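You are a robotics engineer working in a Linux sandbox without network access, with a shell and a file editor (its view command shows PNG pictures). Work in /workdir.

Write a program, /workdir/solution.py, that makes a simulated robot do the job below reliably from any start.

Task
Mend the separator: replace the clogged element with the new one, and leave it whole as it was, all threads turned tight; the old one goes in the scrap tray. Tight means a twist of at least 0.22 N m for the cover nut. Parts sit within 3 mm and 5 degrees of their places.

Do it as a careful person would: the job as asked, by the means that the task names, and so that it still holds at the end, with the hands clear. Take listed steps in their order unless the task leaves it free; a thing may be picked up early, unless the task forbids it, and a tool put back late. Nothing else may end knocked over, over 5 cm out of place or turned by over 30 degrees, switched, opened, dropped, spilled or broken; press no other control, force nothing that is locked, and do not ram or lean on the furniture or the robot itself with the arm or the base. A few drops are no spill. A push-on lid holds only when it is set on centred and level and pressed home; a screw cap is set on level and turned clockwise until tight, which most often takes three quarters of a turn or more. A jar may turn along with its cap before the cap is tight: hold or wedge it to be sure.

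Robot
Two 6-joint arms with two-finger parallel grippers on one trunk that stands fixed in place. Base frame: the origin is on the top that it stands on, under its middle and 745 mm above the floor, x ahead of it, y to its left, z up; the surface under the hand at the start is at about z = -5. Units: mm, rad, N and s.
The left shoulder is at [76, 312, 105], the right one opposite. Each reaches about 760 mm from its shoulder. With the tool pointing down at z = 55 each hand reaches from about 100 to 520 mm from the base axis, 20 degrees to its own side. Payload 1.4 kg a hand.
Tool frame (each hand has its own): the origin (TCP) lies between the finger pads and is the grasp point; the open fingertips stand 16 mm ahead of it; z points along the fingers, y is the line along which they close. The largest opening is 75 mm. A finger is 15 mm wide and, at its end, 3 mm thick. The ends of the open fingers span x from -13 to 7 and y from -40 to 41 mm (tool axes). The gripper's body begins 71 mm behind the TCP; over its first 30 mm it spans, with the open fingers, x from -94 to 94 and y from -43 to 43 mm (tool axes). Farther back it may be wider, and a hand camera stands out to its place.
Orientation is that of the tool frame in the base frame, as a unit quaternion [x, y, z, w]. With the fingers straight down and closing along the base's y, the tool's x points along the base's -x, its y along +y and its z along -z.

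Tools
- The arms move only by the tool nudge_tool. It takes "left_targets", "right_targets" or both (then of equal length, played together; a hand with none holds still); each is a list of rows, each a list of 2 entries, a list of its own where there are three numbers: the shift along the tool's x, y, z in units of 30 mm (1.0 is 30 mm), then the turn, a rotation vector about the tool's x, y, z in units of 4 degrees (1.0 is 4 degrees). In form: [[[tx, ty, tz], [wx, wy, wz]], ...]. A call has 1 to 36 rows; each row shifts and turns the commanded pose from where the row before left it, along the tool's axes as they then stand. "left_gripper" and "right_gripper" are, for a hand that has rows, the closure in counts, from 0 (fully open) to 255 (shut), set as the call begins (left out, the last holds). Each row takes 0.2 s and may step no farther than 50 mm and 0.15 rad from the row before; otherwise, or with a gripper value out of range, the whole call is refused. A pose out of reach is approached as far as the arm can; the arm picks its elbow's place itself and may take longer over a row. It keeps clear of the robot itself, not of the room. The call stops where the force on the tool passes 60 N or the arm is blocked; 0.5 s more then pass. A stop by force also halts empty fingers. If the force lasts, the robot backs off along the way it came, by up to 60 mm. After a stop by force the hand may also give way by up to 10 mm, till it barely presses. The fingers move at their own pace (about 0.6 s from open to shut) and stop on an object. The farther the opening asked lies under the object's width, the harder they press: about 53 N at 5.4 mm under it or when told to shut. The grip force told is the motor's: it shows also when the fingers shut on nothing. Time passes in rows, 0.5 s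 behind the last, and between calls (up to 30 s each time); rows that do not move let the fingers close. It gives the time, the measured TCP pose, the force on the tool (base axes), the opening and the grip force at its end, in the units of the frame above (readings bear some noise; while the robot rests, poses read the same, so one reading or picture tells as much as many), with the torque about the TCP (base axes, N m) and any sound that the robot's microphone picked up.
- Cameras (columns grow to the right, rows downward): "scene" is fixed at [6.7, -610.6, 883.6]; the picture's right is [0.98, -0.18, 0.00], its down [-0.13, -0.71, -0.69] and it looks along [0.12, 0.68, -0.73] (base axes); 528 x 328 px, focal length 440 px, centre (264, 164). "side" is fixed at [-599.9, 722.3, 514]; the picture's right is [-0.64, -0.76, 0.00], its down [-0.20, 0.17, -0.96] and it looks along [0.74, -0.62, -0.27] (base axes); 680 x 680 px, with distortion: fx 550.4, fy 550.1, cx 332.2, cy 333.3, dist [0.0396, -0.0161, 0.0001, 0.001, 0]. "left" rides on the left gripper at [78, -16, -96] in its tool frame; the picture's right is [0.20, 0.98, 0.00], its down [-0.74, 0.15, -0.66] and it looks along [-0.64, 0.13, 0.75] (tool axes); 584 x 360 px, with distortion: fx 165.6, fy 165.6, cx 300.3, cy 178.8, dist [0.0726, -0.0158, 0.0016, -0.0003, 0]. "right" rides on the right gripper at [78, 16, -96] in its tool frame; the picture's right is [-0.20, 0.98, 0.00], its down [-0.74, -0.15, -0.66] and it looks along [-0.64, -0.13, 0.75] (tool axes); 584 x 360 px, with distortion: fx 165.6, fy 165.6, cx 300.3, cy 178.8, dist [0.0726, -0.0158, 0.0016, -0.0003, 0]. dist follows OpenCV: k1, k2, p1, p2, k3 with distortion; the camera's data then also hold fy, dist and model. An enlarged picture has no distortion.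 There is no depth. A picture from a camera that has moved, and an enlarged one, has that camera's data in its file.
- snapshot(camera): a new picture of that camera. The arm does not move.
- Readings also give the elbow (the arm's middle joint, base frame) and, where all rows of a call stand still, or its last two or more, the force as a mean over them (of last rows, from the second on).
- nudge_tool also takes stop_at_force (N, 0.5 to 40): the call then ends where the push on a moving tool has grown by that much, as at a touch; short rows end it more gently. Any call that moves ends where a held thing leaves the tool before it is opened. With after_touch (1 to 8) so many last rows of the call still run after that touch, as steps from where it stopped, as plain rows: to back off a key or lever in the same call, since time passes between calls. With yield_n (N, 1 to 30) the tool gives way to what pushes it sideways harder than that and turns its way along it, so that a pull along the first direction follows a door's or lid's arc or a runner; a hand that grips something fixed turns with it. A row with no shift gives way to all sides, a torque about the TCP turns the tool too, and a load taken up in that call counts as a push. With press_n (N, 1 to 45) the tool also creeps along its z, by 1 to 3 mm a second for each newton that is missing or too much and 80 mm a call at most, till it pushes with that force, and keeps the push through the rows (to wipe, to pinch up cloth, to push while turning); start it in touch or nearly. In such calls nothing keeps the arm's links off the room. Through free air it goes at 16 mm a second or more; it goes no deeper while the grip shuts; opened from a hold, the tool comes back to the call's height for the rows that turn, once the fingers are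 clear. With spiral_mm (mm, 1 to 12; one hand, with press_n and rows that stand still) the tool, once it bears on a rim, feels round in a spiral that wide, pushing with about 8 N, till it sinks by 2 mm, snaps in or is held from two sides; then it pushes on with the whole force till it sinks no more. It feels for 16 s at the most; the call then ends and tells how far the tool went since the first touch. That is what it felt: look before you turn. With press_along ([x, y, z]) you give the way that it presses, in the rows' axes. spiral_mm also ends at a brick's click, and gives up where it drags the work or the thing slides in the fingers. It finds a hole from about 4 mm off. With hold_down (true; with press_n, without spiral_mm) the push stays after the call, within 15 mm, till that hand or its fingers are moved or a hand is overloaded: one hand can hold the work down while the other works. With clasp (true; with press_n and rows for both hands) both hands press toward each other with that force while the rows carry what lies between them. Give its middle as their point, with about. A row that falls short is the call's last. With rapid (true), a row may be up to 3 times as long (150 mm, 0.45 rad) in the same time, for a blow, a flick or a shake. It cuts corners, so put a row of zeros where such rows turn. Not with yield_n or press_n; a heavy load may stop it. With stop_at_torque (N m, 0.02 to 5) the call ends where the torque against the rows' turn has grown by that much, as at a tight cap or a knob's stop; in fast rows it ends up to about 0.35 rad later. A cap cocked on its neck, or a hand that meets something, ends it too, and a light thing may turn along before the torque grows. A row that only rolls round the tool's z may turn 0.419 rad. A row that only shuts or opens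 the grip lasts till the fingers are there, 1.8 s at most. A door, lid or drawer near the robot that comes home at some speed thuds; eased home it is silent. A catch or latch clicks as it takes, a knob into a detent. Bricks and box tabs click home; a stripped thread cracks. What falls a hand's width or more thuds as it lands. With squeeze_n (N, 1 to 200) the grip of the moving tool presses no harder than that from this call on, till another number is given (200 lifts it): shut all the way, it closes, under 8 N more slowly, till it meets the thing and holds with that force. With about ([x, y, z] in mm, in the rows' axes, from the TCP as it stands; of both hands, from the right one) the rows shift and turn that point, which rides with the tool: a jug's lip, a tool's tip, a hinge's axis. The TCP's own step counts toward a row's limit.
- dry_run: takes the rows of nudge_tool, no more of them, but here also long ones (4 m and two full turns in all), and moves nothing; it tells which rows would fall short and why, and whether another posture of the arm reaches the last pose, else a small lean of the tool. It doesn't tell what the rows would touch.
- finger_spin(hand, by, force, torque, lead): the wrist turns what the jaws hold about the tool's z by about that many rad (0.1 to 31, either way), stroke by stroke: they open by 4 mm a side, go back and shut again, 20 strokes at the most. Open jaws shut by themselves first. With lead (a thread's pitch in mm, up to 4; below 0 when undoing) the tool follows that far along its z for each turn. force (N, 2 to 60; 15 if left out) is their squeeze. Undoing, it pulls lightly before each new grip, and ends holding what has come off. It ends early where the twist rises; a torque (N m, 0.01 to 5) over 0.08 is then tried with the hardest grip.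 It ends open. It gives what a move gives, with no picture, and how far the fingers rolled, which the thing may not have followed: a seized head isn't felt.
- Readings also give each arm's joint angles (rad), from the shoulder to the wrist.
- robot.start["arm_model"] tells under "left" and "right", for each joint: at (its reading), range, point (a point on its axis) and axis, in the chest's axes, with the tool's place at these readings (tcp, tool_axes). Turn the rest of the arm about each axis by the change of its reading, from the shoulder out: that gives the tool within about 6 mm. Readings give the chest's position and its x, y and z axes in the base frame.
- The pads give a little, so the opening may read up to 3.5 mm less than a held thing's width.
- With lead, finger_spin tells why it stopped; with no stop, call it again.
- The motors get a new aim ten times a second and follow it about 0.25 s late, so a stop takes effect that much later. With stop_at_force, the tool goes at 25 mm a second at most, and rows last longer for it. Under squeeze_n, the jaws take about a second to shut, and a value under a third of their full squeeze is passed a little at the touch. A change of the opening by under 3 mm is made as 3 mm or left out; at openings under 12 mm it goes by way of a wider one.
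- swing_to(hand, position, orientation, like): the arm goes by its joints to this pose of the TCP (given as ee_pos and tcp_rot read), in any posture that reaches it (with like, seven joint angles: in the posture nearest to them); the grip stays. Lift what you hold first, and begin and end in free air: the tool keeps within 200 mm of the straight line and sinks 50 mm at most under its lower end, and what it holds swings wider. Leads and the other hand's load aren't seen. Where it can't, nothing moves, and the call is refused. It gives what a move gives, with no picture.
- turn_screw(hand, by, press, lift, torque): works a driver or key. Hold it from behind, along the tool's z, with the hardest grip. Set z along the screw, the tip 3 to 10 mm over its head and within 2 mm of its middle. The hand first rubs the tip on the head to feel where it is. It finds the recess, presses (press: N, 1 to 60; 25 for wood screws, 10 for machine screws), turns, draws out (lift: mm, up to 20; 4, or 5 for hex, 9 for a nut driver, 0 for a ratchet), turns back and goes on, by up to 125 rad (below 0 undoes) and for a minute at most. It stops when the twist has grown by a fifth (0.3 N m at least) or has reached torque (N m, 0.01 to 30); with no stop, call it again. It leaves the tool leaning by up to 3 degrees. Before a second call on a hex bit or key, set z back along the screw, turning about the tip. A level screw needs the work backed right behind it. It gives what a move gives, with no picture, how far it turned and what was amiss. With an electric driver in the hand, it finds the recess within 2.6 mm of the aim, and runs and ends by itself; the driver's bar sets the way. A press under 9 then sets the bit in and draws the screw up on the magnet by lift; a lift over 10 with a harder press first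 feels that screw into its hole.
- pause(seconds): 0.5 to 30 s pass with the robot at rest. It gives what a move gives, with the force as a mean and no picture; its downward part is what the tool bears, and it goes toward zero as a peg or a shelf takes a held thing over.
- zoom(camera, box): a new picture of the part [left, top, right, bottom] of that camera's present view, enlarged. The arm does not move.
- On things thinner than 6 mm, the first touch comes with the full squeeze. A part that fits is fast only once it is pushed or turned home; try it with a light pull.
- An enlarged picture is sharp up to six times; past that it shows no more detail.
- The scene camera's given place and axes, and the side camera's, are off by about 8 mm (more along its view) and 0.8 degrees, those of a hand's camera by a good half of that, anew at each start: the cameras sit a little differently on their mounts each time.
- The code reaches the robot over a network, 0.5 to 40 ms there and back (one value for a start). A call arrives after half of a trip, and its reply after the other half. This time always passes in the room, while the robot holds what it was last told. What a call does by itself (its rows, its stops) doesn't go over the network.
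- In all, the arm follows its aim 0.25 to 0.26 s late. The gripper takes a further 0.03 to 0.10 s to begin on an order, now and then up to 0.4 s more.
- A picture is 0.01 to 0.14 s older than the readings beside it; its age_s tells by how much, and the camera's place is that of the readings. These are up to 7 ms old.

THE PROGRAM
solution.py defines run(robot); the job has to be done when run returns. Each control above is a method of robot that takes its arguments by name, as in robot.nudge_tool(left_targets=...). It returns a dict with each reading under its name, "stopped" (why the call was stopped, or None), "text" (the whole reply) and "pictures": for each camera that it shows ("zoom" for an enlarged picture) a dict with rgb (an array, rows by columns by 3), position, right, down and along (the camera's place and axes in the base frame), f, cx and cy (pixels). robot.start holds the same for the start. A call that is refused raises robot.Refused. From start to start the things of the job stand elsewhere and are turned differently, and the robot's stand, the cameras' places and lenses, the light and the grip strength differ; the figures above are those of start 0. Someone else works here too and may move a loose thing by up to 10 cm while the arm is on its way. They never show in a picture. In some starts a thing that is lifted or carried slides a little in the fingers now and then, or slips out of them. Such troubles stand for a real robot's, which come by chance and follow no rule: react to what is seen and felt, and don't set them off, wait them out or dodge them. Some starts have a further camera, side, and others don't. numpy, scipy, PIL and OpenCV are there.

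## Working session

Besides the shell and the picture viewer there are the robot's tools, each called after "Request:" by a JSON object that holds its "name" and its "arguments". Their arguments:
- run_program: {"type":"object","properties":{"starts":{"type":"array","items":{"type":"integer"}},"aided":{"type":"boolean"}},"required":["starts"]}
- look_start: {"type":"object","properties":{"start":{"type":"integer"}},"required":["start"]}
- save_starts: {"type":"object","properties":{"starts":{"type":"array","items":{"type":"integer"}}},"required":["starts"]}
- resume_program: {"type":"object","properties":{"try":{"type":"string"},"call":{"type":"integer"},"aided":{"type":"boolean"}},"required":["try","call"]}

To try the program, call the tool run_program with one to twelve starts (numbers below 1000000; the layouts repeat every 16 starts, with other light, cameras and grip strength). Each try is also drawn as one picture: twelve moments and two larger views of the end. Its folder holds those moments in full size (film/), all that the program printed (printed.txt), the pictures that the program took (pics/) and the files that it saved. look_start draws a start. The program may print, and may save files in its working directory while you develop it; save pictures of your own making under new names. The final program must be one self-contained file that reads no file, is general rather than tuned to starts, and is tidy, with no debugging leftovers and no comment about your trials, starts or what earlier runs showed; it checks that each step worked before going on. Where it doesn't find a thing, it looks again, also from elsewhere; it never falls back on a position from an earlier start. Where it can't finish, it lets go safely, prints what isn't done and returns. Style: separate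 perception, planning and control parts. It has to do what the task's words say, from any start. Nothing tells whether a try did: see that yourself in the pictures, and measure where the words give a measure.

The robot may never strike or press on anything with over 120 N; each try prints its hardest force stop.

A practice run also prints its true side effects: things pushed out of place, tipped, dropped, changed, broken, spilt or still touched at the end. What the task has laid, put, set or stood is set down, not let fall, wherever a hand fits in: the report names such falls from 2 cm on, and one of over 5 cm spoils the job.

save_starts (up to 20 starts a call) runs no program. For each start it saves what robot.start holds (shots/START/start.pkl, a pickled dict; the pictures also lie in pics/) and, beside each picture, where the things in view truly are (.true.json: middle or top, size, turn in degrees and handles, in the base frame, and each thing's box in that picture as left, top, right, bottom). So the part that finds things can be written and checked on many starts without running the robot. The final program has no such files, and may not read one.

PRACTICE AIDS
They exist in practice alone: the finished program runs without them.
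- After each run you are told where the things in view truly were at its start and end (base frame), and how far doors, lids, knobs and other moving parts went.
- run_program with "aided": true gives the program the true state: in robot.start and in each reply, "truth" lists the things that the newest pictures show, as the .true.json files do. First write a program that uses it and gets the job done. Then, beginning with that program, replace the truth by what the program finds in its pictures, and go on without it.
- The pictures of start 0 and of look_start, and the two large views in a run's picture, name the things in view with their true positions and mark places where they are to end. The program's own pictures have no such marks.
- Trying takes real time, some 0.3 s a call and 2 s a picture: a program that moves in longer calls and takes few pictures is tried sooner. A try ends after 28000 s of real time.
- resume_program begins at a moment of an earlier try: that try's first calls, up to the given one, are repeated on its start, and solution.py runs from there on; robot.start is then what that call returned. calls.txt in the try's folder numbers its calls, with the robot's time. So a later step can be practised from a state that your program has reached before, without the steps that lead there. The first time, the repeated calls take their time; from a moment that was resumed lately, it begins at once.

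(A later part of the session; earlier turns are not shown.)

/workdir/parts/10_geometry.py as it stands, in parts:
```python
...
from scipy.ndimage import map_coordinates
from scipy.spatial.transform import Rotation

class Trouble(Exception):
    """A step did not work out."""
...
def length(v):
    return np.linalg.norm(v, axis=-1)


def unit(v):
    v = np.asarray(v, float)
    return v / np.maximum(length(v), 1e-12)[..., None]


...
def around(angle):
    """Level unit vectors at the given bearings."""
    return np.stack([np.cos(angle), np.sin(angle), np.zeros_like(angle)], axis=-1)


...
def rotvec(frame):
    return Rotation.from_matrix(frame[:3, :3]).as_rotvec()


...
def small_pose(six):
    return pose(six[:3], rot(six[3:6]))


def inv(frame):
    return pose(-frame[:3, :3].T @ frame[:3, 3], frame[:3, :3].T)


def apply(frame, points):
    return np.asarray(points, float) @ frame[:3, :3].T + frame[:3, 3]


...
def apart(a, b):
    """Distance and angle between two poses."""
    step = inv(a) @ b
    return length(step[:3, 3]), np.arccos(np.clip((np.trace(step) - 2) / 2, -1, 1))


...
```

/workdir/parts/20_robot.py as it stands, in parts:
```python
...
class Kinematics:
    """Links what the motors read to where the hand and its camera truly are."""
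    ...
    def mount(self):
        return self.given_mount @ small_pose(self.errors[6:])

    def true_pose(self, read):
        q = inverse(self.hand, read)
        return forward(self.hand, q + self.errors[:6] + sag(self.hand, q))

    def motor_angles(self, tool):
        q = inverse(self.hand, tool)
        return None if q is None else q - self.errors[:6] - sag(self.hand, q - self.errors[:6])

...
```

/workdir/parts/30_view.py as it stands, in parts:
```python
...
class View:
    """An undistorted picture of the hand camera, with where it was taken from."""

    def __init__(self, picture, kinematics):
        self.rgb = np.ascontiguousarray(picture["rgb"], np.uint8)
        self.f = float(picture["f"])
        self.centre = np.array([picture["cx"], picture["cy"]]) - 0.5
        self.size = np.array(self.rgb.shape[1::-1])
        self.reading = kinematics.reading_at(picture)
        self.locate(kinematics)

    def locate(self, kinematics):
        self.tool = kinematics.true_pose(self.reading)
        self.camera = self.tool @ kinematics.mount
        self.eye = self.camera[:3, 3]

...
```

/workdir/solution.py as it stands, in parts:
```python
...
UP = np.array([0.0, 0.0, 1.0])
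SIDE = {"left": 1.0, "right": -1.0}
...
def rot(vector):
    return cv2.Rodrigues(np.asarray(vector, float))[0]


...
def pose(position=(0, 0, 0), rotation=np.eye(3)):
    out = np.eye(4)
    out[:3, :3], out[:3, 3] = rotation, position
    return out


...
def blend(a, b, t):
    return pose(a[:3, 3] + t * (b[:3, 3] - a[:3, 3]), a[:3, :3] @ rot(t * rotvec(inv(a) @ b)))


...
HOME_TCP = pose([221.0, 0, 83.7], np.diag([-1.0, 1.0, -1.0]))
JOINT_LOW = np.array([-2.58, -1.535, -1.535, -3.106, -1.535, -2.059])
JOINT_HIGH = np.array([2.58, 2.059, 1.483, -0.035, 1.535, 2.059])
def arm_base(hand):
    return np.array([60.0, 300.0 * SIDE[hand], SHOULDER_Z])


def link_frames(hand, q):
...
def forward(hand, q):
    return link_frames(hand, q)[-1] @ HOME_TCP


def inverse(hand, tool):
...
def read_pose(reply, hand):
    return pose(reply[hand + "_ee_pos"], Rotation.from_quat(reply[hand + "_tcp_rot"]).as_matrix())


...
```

View /workdir/v/a.png

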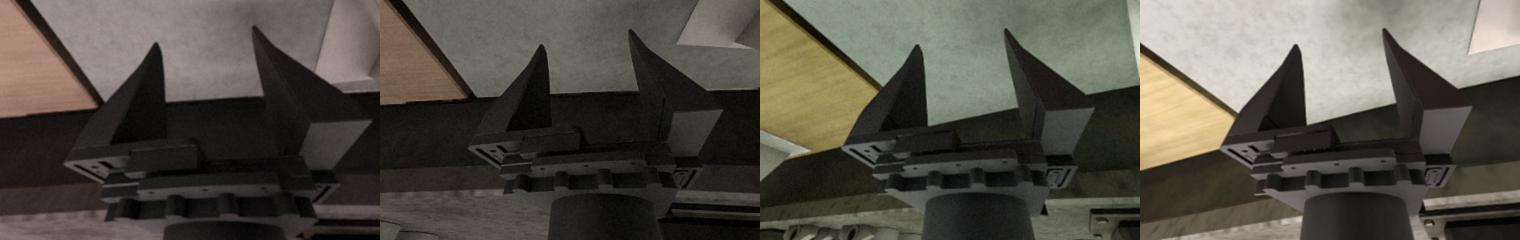

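View /workdir/v/b.png

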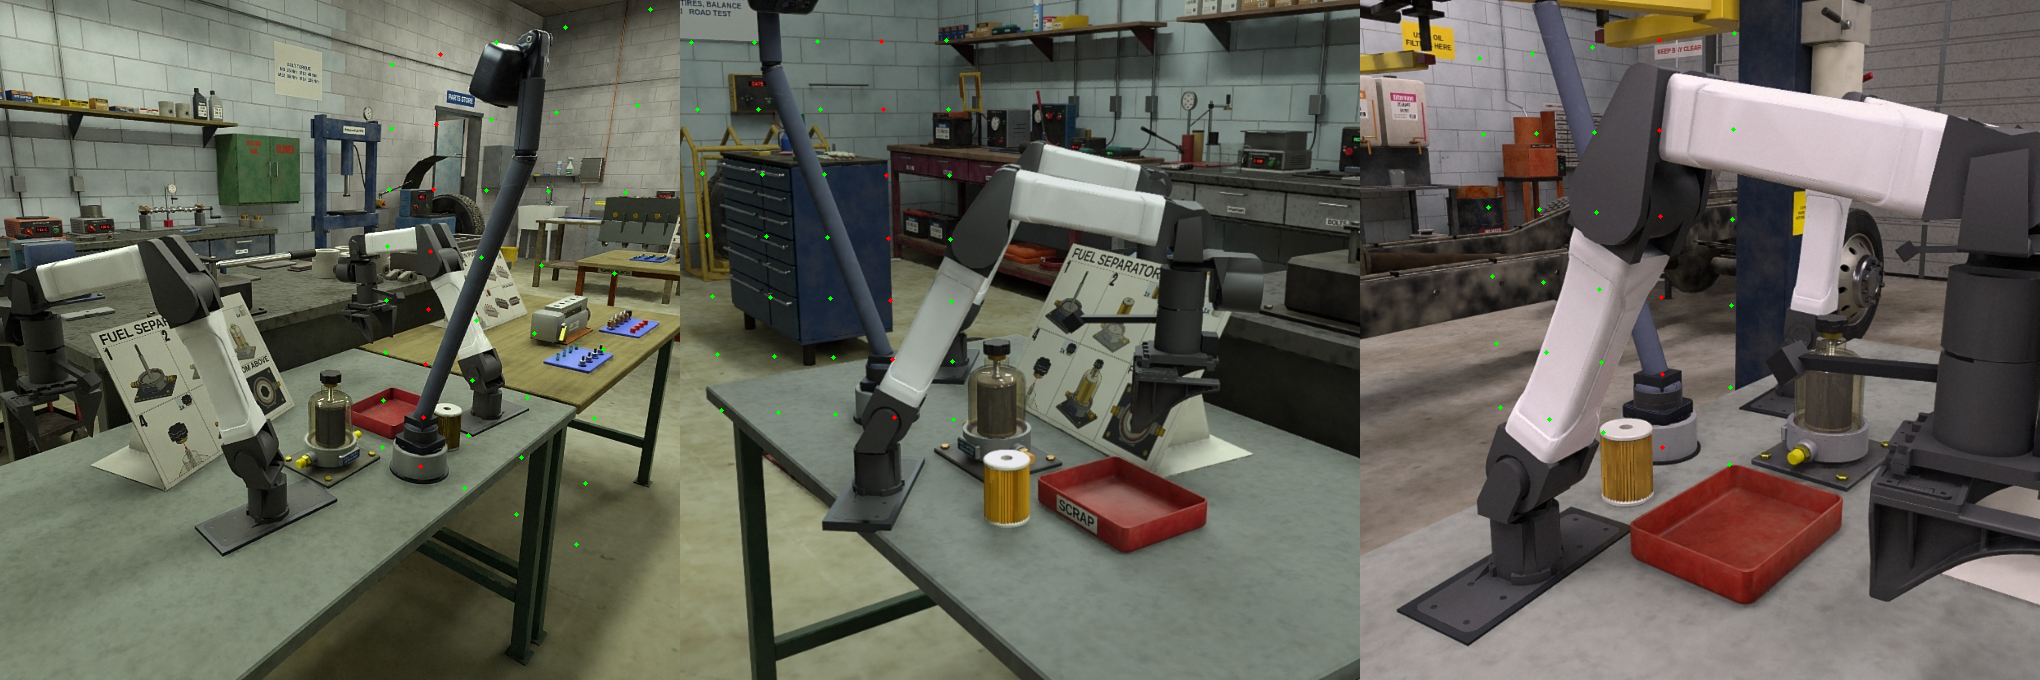

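```bash
cd /workdir
cat > parts/35_calib.py <<'E'
def features_of(view):
    """Rays, their angular precision and descriptors of the picture's corners, the gripper's left out."""
    sift = cv2.SIFT_create(nfeatures=1200, contrastThreshold=0.012, enable_precise_upscale=True)
    keys, descriptors = sift.detectAndCompute(cv2.cvtColor(view.rgb, cv2.COLOR_RGB2GRAY), None)
    if len(keys) < 2:
        return np.zeros((0, 3)), np.zeros(0), np.zeros((0, 128), np.float32)
    rays = view.rays([key.pt for key in keys])
    blur = 0.35 * np.maximum(1.0, np.array([key.size for key in keys]) / 3) / view.f
    free = ~view.behind_hand(apply(view.camera, 500 * rays))
    return rays[free], blur[free], np.sqrt(descriptors / descriptors.sum(axis=1, keepdims=True))[free]


def match_features(first, second):
    """Indices of the features that two pictures have in common."""
    if min(len(first[0]), len(second[0])) < 20:
        return [], []
    likeness = first[2] @ second[2].T
    rows, partner = np.arange(len(likeness)), likeness.argmax(axis=1)
    best, mutual = likeness[rows, partner], likeness.argmax(axis=0)[partner] == rows
    likeness[rows, partner] = 0
    rows = rows[mutual & (1 - best < 0.65 * (1 - likeness.max(axis=1)))]
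    if len(rows) < 15:
        return [], []
    a, b = first[0][rows], second[0][partner[rows]]
    _, agree = cv2.findEssentialMat(a[:, :2] / a[:, 2:], b[:, :2] / b[:, 2:], np.eye(3),
                                    cv2.USAC_MAGSAC, 0.999, 0.008)
    if agree is None or np.count_nonzero(agree) < 12:
        return [], []
    rows = rows[agree.ravel() > 0]
    return rows, partner[rows]


class Calibration:
    """Finds the joint offsets and the camera mount under which the rays of matched features meet."""

    SPREAD = np.r_[np.radians([0.01, 0.5, 0.7, 3, 3, 3]), 4, 4, 12, np.radians([0.3, 0.3, 0.3])]
    POSE_NOISE = np.r_[0.2, 0.2, 0.2, np.radians([0.06, 0.06, 0.06])]

    def __init__(self, kinematics):
        self.kinematics = kinematics
        self.views, self.features, self.pairs = [], [], []

    def add(self, view):
        new = features_of(view)
        for index, old in enumerate(self.features):
            a, b = match_features(old, new)
            if len(a):
                self.pairs.append((index, len(self.views), old[0][a], new[0][b], np.hypot(old[1][a], new[1][b])))
        self.views.append(view)
        self.features.append(new)

    def cameras(self, errors):
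        self.kinematics.errors = errors
        return [self.kinematics.true_pose(view.reading) @ self.kinematics.mount for view in self.views]

    @staticmethod
    def misses(first, second, rays_a, rays_b):
        """The angle by which each pair of rays misses meeting."""
        a, b = rays_a @ first[:3, :3].T, rays_b @ second[:3, :3].T
        base = unit(second[:3, 3] - first[:3, 3])
        across_a, across_b = np.cross(base, a), np.cross(base, b)
        return (across_a * b).sum(axis=1) / np.sqrt(0.5 * (across_a ** 2 + across_b ** 2).sum(axis=1) + 1e-3)

    def solve(self):
        """Updates the kinematics; returns the uncertainty of the tool's position and the share of good matches."""
        count = len(self.views)
        spread = np.r_[self.SPREAD, np.tile(self.POSE_NOISE, count)]
        unknowns = np.r_[self.kinematics.errors, np.zeros(6 * count)]
        nudges = [small_pose(step) for step in 1e-5 * np.eye(6)]
        for slack in (30, 20, 12, 8, 5, 3, 2, 1.5, 1.5, 1.5, 1.5, 1.5):
            moved = [self.cameras(unknowns[:12] + step) for step in 1e-5 * np.eye(12)]
            cameras, chain = self.cameras(unknowns[:12]), np.zeros((count, 6, len(unknowns)))
            for i, camera in enumerate(cameras):
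                steps = [inv(camera) @ others[i] for others in moved]
                chain[i, :, :12] = np.array([np.r_[step[:3, 3], rotvec(step)] for step in steps]).T / 1e-5
                chain[i, :, 12 + 6 * i:18 + 6 * i] = np.eye(6)
                cameras[i] = camera @ small_pose(unknowns[12 + 6 * i:18 + 6 * i])
            normal, pull, good = np.diag(spread ** -2.0), unknowns / spread ** 2, [False]
            for i, j, rays_a, rays_b, blur in self.pairs:
                miss = self.misses(cameras[i], cameras[j], rays_a, rays_b)
                varied = [self.misses(cameras[i] @ nudge, cameras[j], rays_a, rays_b) for nudge in nudges]
                varied += [self.misses(cameras[i], cameras[j] @ nudge, rays_a, rays_b) for nudge in nudges]
                slope, both = (np.array(varied) - miss) / 1e-5, np.vstack([chain[i], chain[j]])
                weight = 1 / (blur ** 2 + (miss / slack) ** 2)
                normal += both.T @ ((slope * weight) @ slope.T) @ both
                pull += both.T @ (slope @ (weight * miss))
                good += list(np.abs(miss) < 2.5 * blur)
            unknowns = unknowns - np.linalg.solve(normal, pull)
        self.kinematics.errors = unknowns[:12]
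        for view in self.views:
            view.locate(self.kinematics)
        return np.sqrt(np.trace(np.linalg.inv(normal)[6:9, 6:9])), np.mean(good)


E
cat >> parts/20_robot.py <<'E'
def hand_hulls(opening):
    """Corner points of the gripper's convex pieces, in the tool frame."""
    hulls = [np.array(list(itertools.product((-92, 6), (-45, 45), (-52, -82))), float),
             np.array(list(itertools.product((-75, -13), (-31, 31), (-82, -150))), float)]
    finger = np.array([[7.5, 0, 16], [7.5, 3.5, 16], [-5, 0, 16], [-5, 3.5, 16], [8, 0, -53], [8, 23, -53],
                       [-56, 0, -53], [-56, 23, -53]])
    carriage = np.array(list(itertools.product((-95, 8), (-1, 25), (-40, -62))), float)
    for side in (1, -1):
        hulls += [(piece + [0, opening / 2, 0]) * [1, side, 1] for piece in (finger, carriage)]
    return hulls


E
python3 - <<'E'
s=open('/workdir/parts/30_view.py').read()
s=s.replace("def __init__(self, picture, kinematics):","def __init__(self, picture, kinematics, opening):").replace("        self.reading =","        self.opening = opening\n        self.reading =")
s=s.rstrip()+'''

    def behind_hand(self, points, margin=0.05):
        """Whether the gripper covers these points, or comes within `margin` (rad) of them."""
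        local = apply(inv(self.camera), points)
        flat = local[..., :2] / np.maximum(local[..., 2:], 1.0)
        covered = np.zeros(flat.shape[:-1], bool)
        for hull in hand_hulls(self.opening):
            corners = apply(inv(self.camera) @ self.tool, hull)
            sides = ConvexHull(corners[:, :2] / np.maximum(corners[:, 2:], 10.0)).equations
            covered |= (flat @ sides[:, :2].T + sides[:, 2]).max(axis=-1) < margin
        return covered


'''
open('/workdir/parts/30_view.py','w').write(s)
s=open('/workdir/parts/10_geometry.py').read()
s=s.replace("from scipy.spatial.tr","from scipy.spatial import ConvexHull\nfrom scipy.spatial.tr")
open('/workdir/parts/10_geometry.py','w').write(s)
E
cat > dev/lib.py <<'E'
import glob,pickle,sys,time,json,os
_src=''.join(open(f).read() for f in sorted(glob.glob('/workdir/parts/*.py')))
open('/tmp/_all.py','w').write(_src)
exec(compile(_src,'/tmp/_all.py','exec'))
np.set_printoptions(precision=2,suppress=True,linewidth=170)
def tile(ims,n,out,sc=1):
    ims=[cv2.resize(i,None,fx=sc,fy=sc,interpolation=cv2.INTER_AREA) for i in ims]; rows=[]
    for r in range(0,len(ims),n):
        row=ims[r:r+n]; h=max(i.shape[0] for i in row)
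        rows.append(np.hstack([np.pad(i,((0,h-i.shape[0]),(0,0),(0,0))) for i in row]))
    w=max(r.shape[1] for r in rows)
    cv2.imwrite(out,np.vstack([np.pad(r,((0,0),(0,w-r.shape[1]),(0,0))) for r in rows])[:,:,::-1])
def pe(e): return np.r_[np.degrees(e[:6]),e[6:9],np.degrees(e[9:])]
E
cat > dev/t4.py <<'E'
from lib import *
for d in ['c4','c12']:
  D=pickle.load(open(f'data/{d}/cal.pkl','rb'))
  for sel in [slice(0,26),slice(0,26,2),slice(1,26,2)]:
    k=Kinematics('right',D['start']); c=Calibration(k); t=time.time()
    for l in D['log'][sel]:
        p=dict(l['p']); K=np.array([[p['f'],0,p['cx']-.5],[0,p['f'],p['cy']-.5],[0,0,1]])
        p['rgb']=cv2.undistort(p['rgb'],K,p['dist']); c.add(View(p,k,75))
    t1=time.time(); r=c.solve(); print(np.array(r),pe(k.errors),k.mount[:3,3],len(c.pairs),round(t1-t),round(time.time()-t1))
E
python3 dev/t4.py
```

```text
[0.73 0.95] [ 0.    0.17 -0.16  2.99 -0.6  -1.06 -1.43  2.36  2.52  0.05 -0.36 -0.3 ] [ 75.14  14.18 -95.37] 293 11 4
[0.91 0.95] [ 0.    0.79 -0.62  2.87 -0.62 -0.74 -1.05  4.16  5.44  0.12 -0.56 -0.48] [ 71.87  13.89 -94.35] 70 3 1
[1.   0.95] [-0.    0.05 -0.24  3.07 -0.57 -1.09 -1.67  2.78  2.55  0.14 -0.35 -0.29] [ 74.87  13.87 -95.62] 72 3 1
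[0.78 0.94] [ -0.     0.31  -0.43   2.15   0.71   1.79  -1.83   1.87 -16.32   0.1   -0.57  -0.45] [  84.43   15.4  -104.81] 282 11 4
[0.94 0.94] [  0.     0.32  -0.75   2.56   0.56   1.85  -2.24   7.05 -16.78   0.08  -0.45  -0.33] [  80.99   14.26 -108.58] 68 3 1
[1.09 0.93] [ -0.     0.06  -0.5    2.34   0.8    1.71  -2.44   2.83 -16.78   0.05  -0.49  -0.37] [  84.14   14.71 -105.8 ] 65 3 1
```

```bash
cd /workdir; cat > parts/60_plan.py <<'E'
# =============================================================================
# Planning: free space and paths
# =============================================================================

def prism(radius, low, high, centre=(0, 0, 0)):
    """Corners of an upright prism that encloses a cylinder."""
    ring = radius / np.cos(np.pi / 12) * around(np.arange(12) * np.pi / 6) + centre
    return np.vstack([ring + z * UP for z in np.linspace(low, high, 2 + int((high - low) // 35))])


def box(xs, ys, zs):
    return np.array(list(itertools.product(xs, ys, zs)), float)


def arm_spheres(hand, opening, load=()):
    """Spheres that enclose an arm and the points `load` in its hand: link, centre at zero angles, radius."""
    spheres = [(1, 20, 0, z, 42) for z in (70, 120, 170, 220)] + [(2, 20, 0, 264, 50)]
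    spheres += [(2, x, 0, 324, 38) for x in (60, 110, 160, 210)]
    spheres += [(3, 265, 0, 324, 42), (3, 265, 0, 285, 38), (3, 325, 0, 250, 42)]
    tool = [(x, y, -67, 20) for x in (-10, -44, -78) for y in (-30, 0, 30)]
    tool += [(-44, 0, z, 36) for z in (-95, -130, -165)] + [(-80, 0, -95, 18)]
    tool += [(x, -SIDE[hand] * y, z, r) for x, y, z, r in ((82, 16, -101, 26), (50, 11, -108, 14), (20, 6, -112, 14))]
    finger = ((2, 2, 11, 6), (0, 3, 0, 8), (-2, 5, -15, 10), (-3, 8, -30, 12), (-4, 11, -47, 14),
              (-14, 3, -5, 6), (-24, 6, -20, 9), (-33, 10, -38, 14), (-60, 12, -48, 15), (-84, 12, -50, 15))
    tool += [(x, side * (opening / 2 + y), z, r) for x, y, z, r in finger for side in (1, -1)]
    tool = np.array(tool + [(*point, 1) for point in load], float)
    spheres = np.vstack([spheres, np.column_stack([np.full(len(tool), 5), apply(HOME_TCP, tool[:, :3]), tool[:, 3]])])
    return spheres[:, 0].astype(int), spheres[:, 1:4], spheres[:, 4]


def sphere_centres(hand, q, links, centres):
    frames = np.array(link_frames(hand, q))[links]
    return np.einsum("nij,nj->ni", frames[:, :3, :3], centres) + frames[:, :3, 3]


def robot_hulls(idle_hand, idle_angles):
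    """The camera mast, the arms' foot plates and the arm that is not at work."""
    hulls = [prism(56, -20, 50), prism(44, 50, 105), np.vstack([prism(22, 95, 96), prism(22, 0, 1, (-190, 0, 570))])]
    hulls += [box((20, 100), 300 * side + np.array([-105, 105]), (-20, 16)) for side in SIDE.values()]
    hulls.append(prism(55, -120, 50, arm_base(idle_hand)))
    links, centres, radii = arm_spheres(idle_hand, FULL_OPENING)
    corners = sphere_centres(idle_hand, idle_angles, links, centres)[:, None] + radii[:, None, None] * box(*[(-1, 1)] * 3)
    return hulls + [corners[chosen].reshape(-1, 3) for chosen in (links == 1, links == 2, links > 2)]


class Obstacles:
    """Convex bodies on a level table."""

    def __init__(self, table, hulls):
        self.table = table
        faces = [np.unique(ConvexHull(hull).equations.round(4), axis=0) for hull in hulls]
        self.faces = np.vstack(faces)
        self.firsts = np.cumsum([0] + [len(f) for f in faces[:-1]])

    def distance(self, points):
        outside = np.maximum.reduceat(points @ self.faces[:, :3].T + self.faces[:, 3], self.firsts, axis=1)
        return outside.min(axis=1)


class FreeSpace:
    """Tells how well an arm, with its opening and load, keeps off obstacles, itself and its joints' ends."""

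    JOINT_RESERVE = 0.03

    def __init__(self, kinematics, obstacles, opening, load=()):
        self.kinematics, self.obstacles, self.hand = kinematics, obstacles, kinematics.hand
        self.links, self.centres, self.radii = arm_spheres(self.hand, opening, load)
        self.random = np.random.default_rng(0)

    def joint_room(self, q):
        motors = q - self.kinematics.errors[:6]
        return min((motors - JOINT_LOW).min(), (JOINT_HIGH - motors).min(), motors[2] + 1.1) - self.JOINT_RESERVE

    def clearance(self, q, table=True):
        if q is None or self.joint_room(q) < 0:
            return -np.inf
        points = sphere_centres(self.hand, q, self.links, self.centres)
        room = self.obstacles.distance(points)
        if table:
            room = np.minimum(room, points[:, 2] - self.obstacles.table)
        hand = self.links == 5
        own = np.vstack([points[self.links == 1], arm_base(self.hand), arm_base(self.hand) - 55 * UP])
        room[hand] = np.minimum(room[hand], length(points[hand, None] - own).min(axis=1) - 50)
        return (room - self.radii).min()

    def passes(self, a, b, margin):
        """Whether the straight way between two sets of joint angles keeps the margin."""
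        span = np.abs(b - a) @ [550, 600, 480, 270, 200, 150]
        t = 0.0
        while t < 1:
            room = self.clearance(a + t * (b - a))
            if room < margin:
                return False
            t += (room - margin + 4) / max(span, 1e-6)
        return True

    def path(self, start, goal):
        """Joint angles to go through on the way to `goal`, with as wide a margin as can be had."""
        ends = min(self.clearance(start), self.clearance(goal)) - 1.5
        if self.clearance(goal) > 0 and np.isfinite(ends):
            for margin in sorted({min(ends, wanted) for wanted in (28, 18, 10)}, reverse=True):
                found = self.grow_trees(start, goal, margin)
                if found:
                    return self.shorten(found, margin)[1:]
        raise Trouble("no free way for the arm")

    def grow_trees(self, start, goal, margin):
        if self.passes(start, goal, margin):
            return [start, goal]
        trees = [[start]], [[goal]]
        for attempt in range(1500):
            tree, other = trees[attempt % 2], trees[1 - attempt % 2]
            scatter = (0.15 + attempt / 1500) * self.random.normal(size=6) * [0.7, 1, 1, 0.7, 0.5, 0.5]
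            sample = start + self.random.random() * (goal - start) + scatter
            branch = min(tree, key=lambda way: length(way[-1] - sample))
            sample = branch[-1] + (sample - branch[-1]) * min(1, 0.4 / length(sample - branch[-1]))
            if self.clearance(sample) > margin and self.passes(branch[-1], sample, margin):
                tree.append(branch + [sample])
                rest = min(other, key=lambda way: length(way[-1] - sample))
                if self.passes(sample, rest[-1], margin):
                    way = tree[-1] + rest[::-1]
                    return way if way[0] is start else way[::-1]
        return None

    def shorten(self, way, margin):
        short = [way[0]]
        while len(way) > 1:
            reach = next(i for i in range(len(way) - 1, 0, -1) if i == 1 or self.passes(way[0], way[i], margin))
            short, way = short + [way[reach]], way[reach:]
        return short


E
cat > parts/70_arm.py <<'E'
# =============================================================================
# Control: the arm and its camera
# =============================================================================

class Arm:
    """Moves one arm to true poses, making up for its calibration and for the droop of its soft joints."""

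    ROW_TIME, ROWS_PER_CALL = 0.2, 36

    def __init__(self, robot, hand):
        self.robot, self.hand, self.reply = robot, hand, robot.start
        self.kinematics = Kinematics(hand, robot.start)
        self.aim = self.reading
        self.droop = np.zeros(6)

    @property
    def reading(self):
        return read_pose(self.reply, self.hand)

    @property
    def tool(self):
        return self.kinematics.true_pose(self.reading)

    @property
    def target(self):
        """The true pose that the present aim stands for."""
        return self.kinematics.true_pose(forward(self.hand, inverse(self.hand, self.aim) - self.droop))

    @property
    def opening(self):
        return self.reply[self.hand + "_gripper_width"]

    def send(self, aims, opening=None, **options):
        """Plays commanded poses, one a row. Returns False if the robot stopped short."""
        if opening is not None:
            options[self.hand + "_gripper"] = int(round(255 * (1 - np.clip(opening / FULL_OPENING, 0, 1))))
        for first in range(0, len(aims), self.ROWS_PER_CALL):
            rows, last = [], self.aim
            for aim in aims[first:first + self.ROWS_PER_CALL]:
                step, last = inv(last) @ aim, aim
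                rows.append([(step[:3, 3] / 30).tolist(), (np.degrees(rotvec(step)) / 4).tolist()])
            self.reply = self.robot.nudge_tool(**{self.hand + "_targets": rows}, **options)
            self.aim = last
            if self.reply["stopped"]:
                self.aim = forward(self.hand, inverse(self.hand, self.reading) + self.droop)
                return False
        return True

    def swing(self, aim):
        """An absolute move through free air; after it the commanded pose is known exactly."""
        orientation = Rotation.from_matrix(aim[:3, :3]).as_quat()
        self.reply = self.robot.swing_to(hand=self.hand, position=aim[:3, 3].tolist(), orientation=orientation.tolist())
        self.aim = aim

    def follow(self, tools, **options):
        angles = [self.kinematics.motor_angles(tool) for tool in tools]
        if any(q is None for q in angles):
            raise Trouble("a pose is out of reach")
        return self.send([forward(self.hand, np.clip(q + self.droop, JOINT_LOW, JOINT_HIGH)) for q in angles], **options)

    def line(self, goal, speed=60.0, **options):
        start = self.target
        distance, angle = apart(start, goal)
        count = 1 + int(max(distance / (speed * self.ROW_TIME), angle / 0.08))
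        return self.follow([blend(start, goal, (i + 1) / count) for i in range(count)], **options)

    def sweep(self, goal, **options):
        """Goes straight in joint space, easing in and out."""
        start = inverse(self.hand, self.target)
        for count in itertools.count(1):
            shares = np.arange(count + 1) / count
            shares -= 0.6 * np.sin(2 * np.pi * shares) / (2 * np.pi)
            tools = [forward(self.hand, start + t * (goal - start)) for t in shares]
            if (np.array([apart(a, b) for a, b in zip(tools, tools[1:])]) < [32, 0.13]).all():
                return self.follow(tools[1:], **options)

    def settle(self, goal, tolerance=0.7, point=(0, 0, 0), tries=5):
        """Corrects the aim, in free air, till `point` of the tool frame rests at its goal."""
        for attempt in range(tries):
            miss = apply(goal, point) - apply(self.tool, point)
            if length(miss) < tolerance and apart(goal, self.tool)[1] < 0.012:
                break
            error = self.kinematics.motor_angles(goal) - inverse(self.hand, self.reading)
            self.droop = np.clip(self.droop + (0.7 if attempt else 1.0) * error, -0.12, 0.12)
            self.follow([goal])

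    def look(self, points=None):
        """A picture enlarged on the given points, or a wide one."""
        lens = self.robot.start["pictures"][self.hand]
        size = np.array(lens["rgb"].shape[1::-1])
        low, high = np.zeros(2), size
        if points is not None:
            local = apply(inv(self.tool @ self.kinematics.mount), points)
            pixels = [lens["cx"], lens["cy"]] + lens["f"] * local[:, :2] / np.maximum(local[:, 2:], 10.0)
            low, high = np.clip([pixels.min(axis=0), pixels.max(axis=0)], 0, size)
            half = size / 2 * np.clip(((high - low + 8) / size).max(), 1 / 6, 1)
            middle = np.clip((low + high) / 2, half, size - half)
            low, high = middle - half, middle + half
        reply = self.robot.zoom(camera=self.hand, box=[int(round(v)) for v in (*low, *high)])
        return View(reply["pictures"]["zoom"], self.kinematics, self.opening)


E
cat > dev/dbg.py <<'E'
import pickle,time
np.set_printoptions(precision=2,suppress=True,linewidth=170)
def pe(e): return np.r_[np.degrees(e[:6]),e[6:9],np.degrees(e[9:])]
E
cat > dev/e3.py <<'E'
SURVEY=[(0.0,-0.1,-0.2,-0.12,0.85,-1.5),(0.0,-0.5,0.1,-0.5,0.0,0.0),(0.1,-0.5,0.15,-0.12,-0.85,1.5),(0.1,0.3,-0.65,-0.12,-0.95,1.3),
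(0.55,0.2,-0.7,-0.4,-0.6,-0.6),(0.6,-0.15,-0.15,-0.12,-0.85,1.5),(0.7,-0.8,0.2,-0.15,0.0,0.0),(1.1,-0.5,0.15,-0.12,-0.8,1.7),
(1.15,0.25,-0.75,-0.12,-0.5,1.2),(1.2,-0.3,-0.2,-0.3,0.0,0.0),(1.4,-0.6,0.2,-0.4,0.7,0.6),(1.5,0.3,-0.65,-0.12,0.95,-1.3),(1.5,-0.45,0.1,-0.12,0.85,-1.5),(0.8,-0.1,-0.2,-0.12,0.85,-1.7)]
def run(robot):
    tr={t['name']:t for t in robot.start['truth']}
    arms={h:Arm(robot,h) for h in SIDE}
    for h,a in arms.items():
        T=a.reading; d=T[:3,3]-arm_base(h)
        q=inverse(h,T)
        a.sweep(q+[0,-0.3,-0.3,0,0,0])
        g=forward(h,[q[0],-0.5,0.0,-0.2,0,0]); a.swing(g); print(h,np.degrees(inverse(h,a.aim)-inverse(h,a.reading)),a.reading[:3,3]-g[:3,3])
        a.send([a.aim]); print(h,np.degrees(inverse(h,a.aim)-inverse(h,a.reading)))
    l=arms['left']; l.sweep(np.array([1.2,-0.5,0,-0.2,0,0]))
    a=arms['right']; c=Calibration(a.kinematics)
    for q in SURVEY:
        a.sweep(np.array(q)); a.send([a.aim]); c.add(a.look()); 
        if robot.start['right_ee_pos'][2]==116: print(a.reply['stopped'],np.degrees(inverse('right',a.aim)-inverse('right',a.reading)),c.views[-1].f)
    print(c.solve(),pe(a.kinematics.errors))
    C=np.array(tr['filter cover']['centre']); z0=C[2]-99
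    hulls=robot_hulls('left',inverse('left',l.reading))+[prism(90,0,55,C-99*UP)]
    for t in tr.values():
        if 'centre' in t and 'size' in t: hulls.append(apply(pose(t['centre'],rot(np.radians(t['yaw'])*UP)),box(*[(-s/2,s/2) for s in t['size']])))
    fs=FreeSpace(a.kinematics,Obstacles(z0,hulls),75); rng=np.random.default_rng(0); V=[]
    E=np.array(tr['new element']['centre'])
    for tgt,pts,n in [(C,prism(60,-99,80,C),8),(C+65*UP,prism(25,40,85,C),3),(E,prism(32,-45,45,E),3)]:
        Q=[]
        for _ in range(100000):
            q=rng.uniform([-1.2,-1,-1,-1,-1.2,-1.9],[2.2,1,1.4,-.15,1.2,1.9])
            loc=apply(inv(forward('right',q)@a.kinematics.mount),tgt)
            if 130<loc[2]<330 and -0.75<loc[1]/loc[2]<-0.4 and abs(loc[0]/loc[2])<0.7 and fs.clearance(q)>45: Q.append(q)
            if len(Q)==n: break
        for q in Q:
            for w in fs.path(inverse('right',a.target),q):
                if not a.sweep(w): print(a.reply['text'][:200],a.reply['stopped'])
            a.send([a.aim]); V.append((a.look(),a.look(pts)))
    F=[]
    for w in fs.path(inverse('right',a.target),np.array([-0.8,0.1,-0.2,-0.15,0,0])): a.sweep(w)
    for o in [75,40,15]:
        a.send([a.aim]*3,opening=o); F.append(a.look(apply(a.tool,box((-10,8),(-60,60),(-50,20)))))
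    pickle.dump(dict(survey=[v.__dict__ for v in c.views],close=[(x.__dict__,y.__dict__) for x,y in V],fingers=[v.__dict__ for v in F],truth=tr,start=robot.start),open('d.pkl','wb'))
E
cat > dev/t5.py <<'E'
from lib import *
exec(open('dev/e3.py').read())
l,c,r=arm_spheres('right',75)
for q in SURVEY:
    p=sphere_centres('right',q,l,c); print(round((p[:,2]-r)[l>2].min()),forward('right',q)[:3,3].round())
E
python3 dev/t5.py; cat parts/*.py dev/dbg.py dev/e3.py > solution.py
```

```text
296 [ 329. -454.  358.]
276 [ 317. -300.  304.]
277 [ 212. -130.  341.]
302 [ 401. -105.  371.]
319 [373. -22. 365.]
294 [184. -29. 357.]
256 [ 160. -216.  271.]
278 [  8. -72. 338.]
318 [108.  90. 359.]
313 [158. -48. 328.]
255 [ 181. -114.  296.]
302 [245.  47. 371.]
284 [ 226. -131.  347.]
300 [ 363. -209.  362.]
```

```bash
cd /workdir; python3 - <<'E'
s=open('dev/e3.py').read()
i=s.index('def run')
s='''SURVEY=[(0.0,-0.1,-0.25,-0.12,0.85,-1.5),(0.0,-0.5,-0.05,-0.45,0.0,0.0),(0.1,-0.5,0.0,-0.12,-0.85,1.5),(0.1,0.3,-0.7,-0.12,-0.95,1.3),
(0.55,0.2,-0.7,-0.4,-0.6,-0.6),(0.6,-0.15,-0.2,-0.12,-0.85,1.5),(0.7,-0.8,0.05,-0.15,0.0,0.0),(1.0,-0.5,0.05,-0.12,-0.8,1.7),
(1.05,0.25,-0.75,-0.12,-0.5,1.2),(1.2,-0.3,-0.2,-0.3,0.0,0.0),(1.4,-0.6,0.05,-0.4,0.7,0.6),(1.5,0.3,-0.7,-0.12,0.95,-1.3),(1.5,-0.45,0.0,-0.12,0.85,-1.5),(0.8,-0.1,-0.25,-0.12,0.85,-1.7)]
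'''+s[i:]
open('dev/e3.py','w').write(s)
E
cat parts/*.py dev/dbg.py dev/e3.py > solution.py
```

```text
(no output)
```

Request:
{"name": "run_program", "arguments": {"starts": [0], "aided": true}}

```text
start 0: the program ran to its end; ended at 228 s after 122 calls; force stops 0; side effects: none; picture: runs/007_start0/film.png
truly, at the start (base frame, mm): new element middle [28.0, -112.0, 36.0], turned 161.0 degrees; filter cover middle [127.0, 111.0, 94.0], turned -83.0 degrees; cover nut middle [127.0, 111.0, 164.0], turned -174.0 degrees; clogged element middle [127.0, 111.0, 79.0], turned -83.0 degrees; scrap top [187.0, -123.0, -1.0], turned -83.0 degrees; scrap tray middle [187.0, -123.0, 12.0], turned -83.0 degrees; leaflet middle [394.0, 237.0, 127.0], turned -68.0 degrees; click torque wrench handle middle [783.0, -220.0, 290.0], turned to -0.0 degrees (shut 0.0, open 8.0)
truly, at the end (base frame, mm): new element middle [28.0, -112.0, 36.0], turned 161.0 degrees; filter cover middle [127.0, 111.0, 94.0], turned -83.0 degrees; cover nut middle [127.0, 111.0, 164.0], turned -174.0 degrees; clogged element middle [127.0, 111.0, 79.0], turned -83.0 degrees; scrap top [187.0, -123.0, -1.0], turned -83.0 degrees; leaflet middle [394.0, 237.0, 127.0], turned -68.0 degrees
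truly, parts that move: click torque wrench handle turns from 0 (shut) to 8 (open) degrees: -0 at the start, -0 to -0 on the way, -0 at the end; torque wrench head turns from -1 (shut) to 4 (open) degrees: 0 at the start, 0 to 0 on the way, 0 at the end
left [-0.34 -0.1   0.29 -0.   -0.19 -0.27] [-0.11  0.98  1.24]
left [-0.42 -0.09  0.24  0.01 -0.29 -0.47]
right [ 0.43 -0.08  0.12 -0.89  0.67  0.38] [-2.92  0.16 -1.46]
right [ 0.21 -0.1   0.13 -0.87  0.39  0.14]
None [-0.14  0.53 -0.76  0.52  0.19 -0.03] 169.1
None [-0.04 -0.32  0.23 -0.47 -0.18  0.19] 169.1
None [ 0.06 -0.16  0.21 -0.03 -0.1   0.15] 169.1
None [-0.15  0.71 -0.88  0.98 -0.37 -0.6 ] 169.1
None [ 0.12 -0.14  0.41 -0.35  0.16 -0.29] 169.1
None [-0.15  0.09 -0.04  0.32 -0.35 -0.14] 169.1
None [ 0.23 -0.06  0.25 -0.42  0.24  0.1 ] 169.1
None [ 0.13 -0.03  0.01 -0.06 -0.15  0.55] 169.1
None [-0.05  0.64 -0.59  0.31  0.43 -0.27] 169.1
None [ 0.03 -0.12  0.24 -0.24  0.32  0.01] 169.1
None [ 0.26  0.11 -0.07 -0.14  0.63  0.39] 169.1
None [-0.07  0.42 -0.24 -0.19  0.08 -0.28] 169.1
None [-0.25  0.23 -0.14 -0.08 -0.24 -0.14] 169.1
None [-0.33  0.54 -0.77  0.46  0.01 -0.18] 169.1
(np.float64(0.7798930440264507), np.float64(0.9496153846153846)) [-0.   -0.05  0.    3.19  1.2  -0.7   7.4  -0.15  4.68  0.13 -0.27 -0.36]
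```

Request:
{"name": "run_program", "arguments": {"starts": [2,12,14,15,9,11,13], "aided": true}}

```text
start 2: the program ran to its end; ended at 174 s after 114 calls; force stops 0; side effects: none; picture: runs/008_start2/film.png
truly, at the start (base frame, mm): new element middle [186.0, -398.0, 35.0], turned 110.0 degrees; filter cover middle [236.0, -196.0, 93.0], turned -47.0 degrees; cover nut middle [236.0, -196.0, 162.0], turned 144.0 degrees; clogged element middle [236.0, -196.0, 78.0], turned -47.0 degrees; scrap top [422.0, -350.0, -2.0], turned -47.0 degrees; scrap tray middle [422.0, -350.0, 12.0], turned -47.0 degrees; leaflet middle [335.0, 66.0, 127.0], turned -39.0 degrees; steel spacer bar middle [800.0, 430.0, 160.0], turned 133.0 degrees
truly, at the end (base frame, mm): new element middle [186.0, -398.0, 35.0], turned 110.0 degrees; filter cover middle [236.0, -196.0, 93.0], turned -47.0 degrees; cover nut middle [236.0, -196.0, 162.0], turned 144.0 degrees; clogged element middle [236.0, -196.0, 78.0], turned -47.0 degrees; scrap top [422.0, -350.0, -2.0], turned -47.0 degrees; scrap tray middle [422.0, -350.0, 12.0], turned -47.0 degrees
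truly, parts that move: torque wrench head turns from -1 (shut) to 4 (open) degrees: 0 at the start, 0 to 0 on the way, 0 at the end
left [ 0.1  -0.17  0.36 -0.31 -0.12  0.12] [-0.32 -0.78  0.74]
left [-0.22 -0.16  0.33 -0.29 -0.39  0.02]
right [-0.14  0.13  0.25 -0.72 -0.12 -0.42] [-2.92  0.45  0.24]
right [-0.14  0.12  0.29 -0.74 -0.12 -0.42]
(np.float64(0.7319088038066016), np.float64(0.9714867617107943)) [-0.    0.04 -0.37  1.17 -0.76  2.22  0.41 -0.91  0.51 -0.14 -0.07 -0.04]

start 12: the program ran to its end; ended at 184 s after 117 calls; force stops 0; side effects: none; picture: runs/008_start12/film.png
truly, at the start (base frame, mm): new element middle [-1.0, -112.0, 37.0], turned 100.0 degrees; filter cover middle [196.0, 76.0, 95.0], turned -98.0 degrees; cover nut middle [196.0, 76.0, 166.0], turned -120.0 degrees; clogged element middle [196.0, 76.0, 80.0], turned -98.0 degrees; scrap top [194.0, -166.0, 0.0], turned -98.0 degrees; leaflet middle [468.0, 61.0, 128.0], turned -107.0 degrees; scrap tray middle [194.0, -166.0, 13.0], turned -98.0 degrees; click torque wrench handle middle [746.0, -413.0, 291.0], turned to -0.0 degrees (shut 0.0, open 8.0); torque wrench head middle [779.0, -168.0, 291.0], turned to 0.0 degrees (shut -1.0, open 4.0)
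truly, at the end (base frame, mm): new element middle [-1.0, -112.0, 37.0], turned 100.0 degrees; filter cover middle [196.0, 76.0, 95.0], turned -98.0 degrees; cover nut middle [196.0, 76.0, 166.0], turned -120.0 degrees; clogged element middle [196.0, 76.0, 80.0], turned -98.0 degrees; scrap top [194.0, -166.0, 0.0], turned -98.0 degrees; scrap tray middle [194.0, -166.0, 13.0], turned -98.0 degrees
truly, parts that move: click torque wrench handle turns from 0 (shut) to 8 (open) degrees: -0 at the start, -0 to -0 on the way, -0 at the end; torque wrench head turns from -1 (shut) to 4 (open) degrees: 0 at the start, 0 to 0 on the way, 0 at the end
left [ 0.01 -0.02  0.27 -0.58 -0.29  0.08] [-1.92 -0.93  0.14]
left [ 0.09 -0.05  0.31 -0.59 -0.1   0.2 ]
right [-0.13  0.03  0.06 -0.32 -0.   -0.1 ] [-1.22  0.51 -0.26]
right [-0.17  0.04  0.05 -0.33 -0.03 -0.13]
(np.float64(0.8957901195254293), np.float64(0.9565714285714285)) [ -0.     0.36   0.08   1.85   0.68   1.86  -2.55   1.86 -16.76   0.2   -0.65  -0.5 ]

start 14: the program ran to its end; ended at 181 s after 115 calls; force stops 0; side effects: none; picture: runs/008_start14/film.png
truly, at the start (base frame, mm): new element middle [94.0, -60.0, 35.0], turned -64.0 degrees; filter cover middle [189.0, 184.0, 93.0], turned -88.0 degrees; cover nut middle [189.0, 184.0, 162.0], turned 2.0 degrees; clogged element middle [189.0, 184.0, 78.0], turned -88.0 degrees; scrap top [227.0, -55.0, -2.0], turned -88.0 degrees; leaflet middle [428.0, 388.0, 127.0], turned -76.0 degrees; scrap tray middle [227.0, -55.0, 12.0], turned -88.0 degrees
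truly, at the end (base frame, mm): new element middle [94.0, -60.0, 35.0], turned -64.0 degrees; filter cover middle [189.0, 184.0, 93.0], turned -88.0 degrees; cover nut middle [189.0, 184.0, 162.0], turned 2.0 degrees; clogged element middle [189.0, 184.0, 78.0], turned -88.0 degrees; scrap top [227.0, -55.0, -2.0], turned -88.0 degrees; leaflet middle [428.0, 388.0, 127.0], turned -76.0 degrees
truly, parts that move: click torque wrench handle turns from 0 (shut) to 8 (open) degrees: -0 at the start, -0 to -0 on the way, -0 at the end; torque wrench head turns from -1 (shut) to 4 (open) degrees: 0 at the start, 0 to 0 on the way, 0 at the end
left [-0.43 -0.16  0.34 -0.05 -0.46 -0.  ] [0.58 0.17 1.24]
left [-0.28 -0.13  0.3  -0.04 -0.25  0.08]
right [-0.34 -0.07  0.21 -0.84 -0.39 -0.23] [-2.72  0.21 -0.86]
right [-0.22 -0.07  0.21 -0.84 -0.16 -0.06]
(np.float64(0.9682692920363927), np.float64(0.9600437876299945)) [-0.    0.94 -0.35  2.03 -0.71  4.22 -1.91 -2.22 -6.27 -0.15 -0.42 -0.28]

start 15: the program ran to its end; ended at 178 s after 118 calls; force stops 0; side effects: none; picture: runs/008_start15/film.png
truly, at the start (base frame, mm): new element middle [65.0, -135.0, 32.0], turned 126.0 degrees; filter cover middle [180.0, -66.0, 90.0], turned -89.0 degrees; cover nut middle [180.0, -66.0, 158.0], turned -89.0 degrees; clogged element middle [180.0, -66.0, 75.0], turned -89.0 degrees; scrap top [214.0, -306.0, -5.0], turned -89.0 degrees; scrap tray middle [214.0, -306.0, 8.0], turned -89.0 degrees; leaflet middle [383.0, 168.0, 123.0], turned -92.0 degrees; torque wrench head middle [793.0, -219.0, 286.0], turned to 0.0 degrees (shut -1.0, open 4.0)
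truly, at the end (base frame, mm): new element middle [-7.0, -124.0, 32.0], turned 127.0 degrees; filter cover middle [180.0, -66.0, 90.0], turned -89.0 degrees; cover nut middle [180.0, -66.0, 158.0], turned -89.0 degrees; clogged element middle [180.0, -66.0, 75.0], turned -89.0 degrees; scrap top [214.0, -306.0, -5.0], turned -89.0 degrees; scrap tray middle [214.0, -306.0, 8.0], turned -89.0 degrees; leaflet middle [383.0, 168.0, 123.0], turned -92.0 degrees
truly, parts that move: torque wrench head turns from -1 (shut) to 4 (open) degrees: 0 at the start, 0 to 0 on the way, 0 at the end
left [-0.23  0.03  0.55  0.05 -0.28 -0.15] [0.43 0.24 3.14]
left [-0.1   0.09  0.49  0.06 -0.09 -0.09]
right [-0.09 -0.11  0.22 -0.23 -0.09 -0.38] [-0.32  0.34  0.34]
right [-0.09 -0.11  0.25 -0.26 -0.09 -0.38]
(np.float64(0.8041850793334832), np.float64(0.9682775712515489)) [-0.    0.41 -0.23  0.13 -2.19 -2.4  -0.65 -1.2  -7.69  0.05 -0.13 -0.14]

start 9: the program ran to its end; ended at 198 s after 117 calls; force stops 0; side effects: none; picture: runs/008_start9/film.png
truly, at the start (base frame, mm): new element middle [57.0, -117.0, 37.0], turned 80.0 degrees; filter cover middle [180.0, 40.0, 95.0], turned -81.0 degrees; cover nut middle [180.0, 40.0, 164.0], turned -85.0 degrees; clogged element middle [180.0, 40.0, 80.0], turned -81.0 degrees; scrap top [248.0, -192.0, 0.0], turned -81.0 degrees; scrap tray middle [248.0, -192.0, 13.0], turned -81.0 degrees; leaflet middle [446.0, 131.0, 128.0], turned -68.0 degrees
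truly, at the end (base frame, mm): new element middle [57.0, -117.0, 37.0], turned 80.0 degrees; filter cover middle [180.0, 40.0, 95.0], turned -81.0 degrees; cover nut middle [180.0, 40.0, 164.0], turned -85.0 degrees; clogged element middle [180.0, 40.0, 80.0], turned -81.0 degrees; scrap top [248.0, -192.0, 0.0], turned -81.0 degrees; scrap tray middle [248.0, -192.0, 13.0], turned -81.0 degrees
truly, parts that move: click torque wrench handle turns from 0 (shut) to 8 (open) degrees: -0 at the start, -0 to -0 on the way, -0 at the end; torque wrench head turns from -1 (shut) to 4 (open) degrees: 0 at the start, 0 to 0 on the way, 0 at the end
left [ 0.06 -0.24  0.31  0.3   0.11 -0.07] [1.99 0.76 1.54]
left [ 0.05 -0.03 -0.07  0.43  0.14  0.01]
right [ 0.04 -0.02  0.14 -0.35 -0.04 -0.1 ] [-1.12 -0.18 -0.06]
right [-0.07  0.01  0.1  -0.34 -0.04  0.03]
(np.float64(0.7651024392758223), np.float64(0.9623100303951367)) [ -0.     0.3   -0.23  -0.64   1.27   3.97   0.31   2.26 -12.49   0.11  -0.45  -0.34]

start 11: the program crashed; ended at 146 s after 88 calls; force stops 0; side effects: none; picture: runs/008_start11/film.png
truly, at the start (base frame, mm): new element middle [239.0, -359.0, 32.0], turned 144.0 degrees; filter cover middle [204.0, -165.0, 90.0], turned -50.0 degrees; cover nut middle [204.0, -165.0, 158.0], turned -50.0 degrees; clogged element middle [204.0, -165.0, 75.0], turned -50.0 degrees; scrap top [381.0, -330.0, -5.0], turned -50.0 degrees; scrap tray middle [381.0, -330.0, 9.0], turned -50.0 degrees; leaflet middle [380.0, 2.0, 124.0], turned -54.0 degrees
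truly, at the end (base frame, mm): new element middle [239.0, -359.0, 32.0], turned 144.0 degrees; filter cover middle [204.0, -165.0, 90.0], turned -50.0 degrees; cover nut middle [204.0, -165.0, 158.0], turned -50.0 degrees; clogged element middle [204.0, -165.0, 75.0], turned -50.0 degrees; scrap top [381.0, -330.0, -5.0], turned -50.0 degrees; scrap tray middle [381.0, -330.0, 9.0], turned -50.0 degrees; leaflet middle [380.0, 2.0, 124.0], turned -54.0 degrees
truly, parts that move: torque wrench head turns from -1 (shut) to 4 (open) degrees: 0 at the start, 0 to 0 on the way, 0 at the end
left [ 0.01 -0.03  0.38  0.03 -0.13  0.17] [ 0.48 -0.53  2.04]
left [-0.08 -0.04  0.42  0.01 -0.18  0.1 ]
right [ 0.05 -0.23  0.09 -0.2   0.1  -0.04] [ 0.08  0.15 -0.66]
right [-0.16 -0.25  0.06 -0.19 -0.18 -0.27]
(np.float64(0.7651351026239946), np.float64(0.9734708916728076)) [-0.    0.1   0.18  0.47  1.41  1.22 -1.78  1.85 -9.55  0.29 -0.16 -0.09]
Traceback (most recent call last):
  File "solution.py", line 630, in run
    if not a.sweep(w): print(a.reply['text'][:200],a.reply['stopped'])
           ~~~~~~~^^^
  File "solution.py", line 566, in sweep
    return self.follow(tools[1:], **options)
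           ~~~~~~~~~~~^^^^^^^^^^^^^^^^^^^^^^
  File "solution.py", line 550, in follow
    return self.send([forward(self.hand, np.clip(q + self.droop, JOINT_LOW, JOINT_HIGH)) for q in angles], **options)
           ~~~~~~~~~^^^^^^^^^^^^^^^^^^^^^^^^^^^^^^^^^^^^^^^^^^^^^^^^^^^^^^^^^^^^^^^^^^^^^^^^^^^^^^^^^^^^^^^^^^^^^^^^^
  File "solution.py", line 533, in send
    self.reply = self.robot.nudge_tool(**{self.hand + "_targets": rows}, **options)
                 ~~~~~~~~~~~~~~~~~~~~~^^^^^^^^^^^^^^^^^^^^^^^^^^^^^^^^^^^^^^^^^^^^^
Refused: row 7 steps farther than a row can; nothing moved

start 13: the program ran to its end; ended at 193 s after 116 calls; force stops 0; side effects: none; picture: runs/008_start13/film.png
truly, at the start (base frame, mm): new element middle [25.0, -95.0, 40.0], turned 99.0 degrees; filter cover middle [166.0, -26.0, 98.0], turned -82.0 degrees; cover nut middle [166.0, -26.0, 168.0], turned -111.0 degrees; clogged element middle [166.0, -26.0, 83.0], turned -82.0 degrees; scrap top [231.0, -258.0, 3.0], turned -82.0 degrees; scrap tray middle [231.0, -258.0, 17.0], turned -82.0 degrees; leaflet middle [428.0, 103.0, 132.0], turned -86.0 degrees
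truly, at the end (base frame, mm): new element middle [25.0, -95.0, 40.0], turned 99.0 degrees; filter cover middle [166.0, -26.0, 98.0], turned -82.0 degrees; cover nut middle [166.0, -26.0, 168.0], turned -111.0 degrees; clogged element middle [166.0, -26.0, 83.0], turned -82.0 degrees; scrap top [231.0, -258.0, 3.0], turned -82.0 degrees; scrap tray middle [231.0, -258.0, 17.0], turned -82.0 degrees
truly, parts that move: click torque wrench handle turns from 0 (shut) to 8 (open) degrees: -0 at the start, -0 to -0 on the way, -0 at the end; torque wrench head turns from -1 (shut) to 4 (open) degrees: 0 at the start, 0 to 0 on the way, 0 at the end
left [ 0.27 -0.01 -0.01  0.15  0.28  0.37] [ 0.58 -0.45  0.24]
left [ 0.36  0.01 -0.01  0.14  0.55  0.36]
right [ 0.23 -0.12  0.17 -0.28  0.37 -0.1 ] [-0.52  0.34 -0.06]
right [ 0.23 -0.09  0.   -0.14  0.37 -0.1 ]
(np.float64(0.767774060068278), np.float64(0.9692605926336195)) [ -0.     0.78  -0.38   1.25  -2.06   0.3    0.89   2.77 -12.34   0.21  -0.18  -0.16]
```

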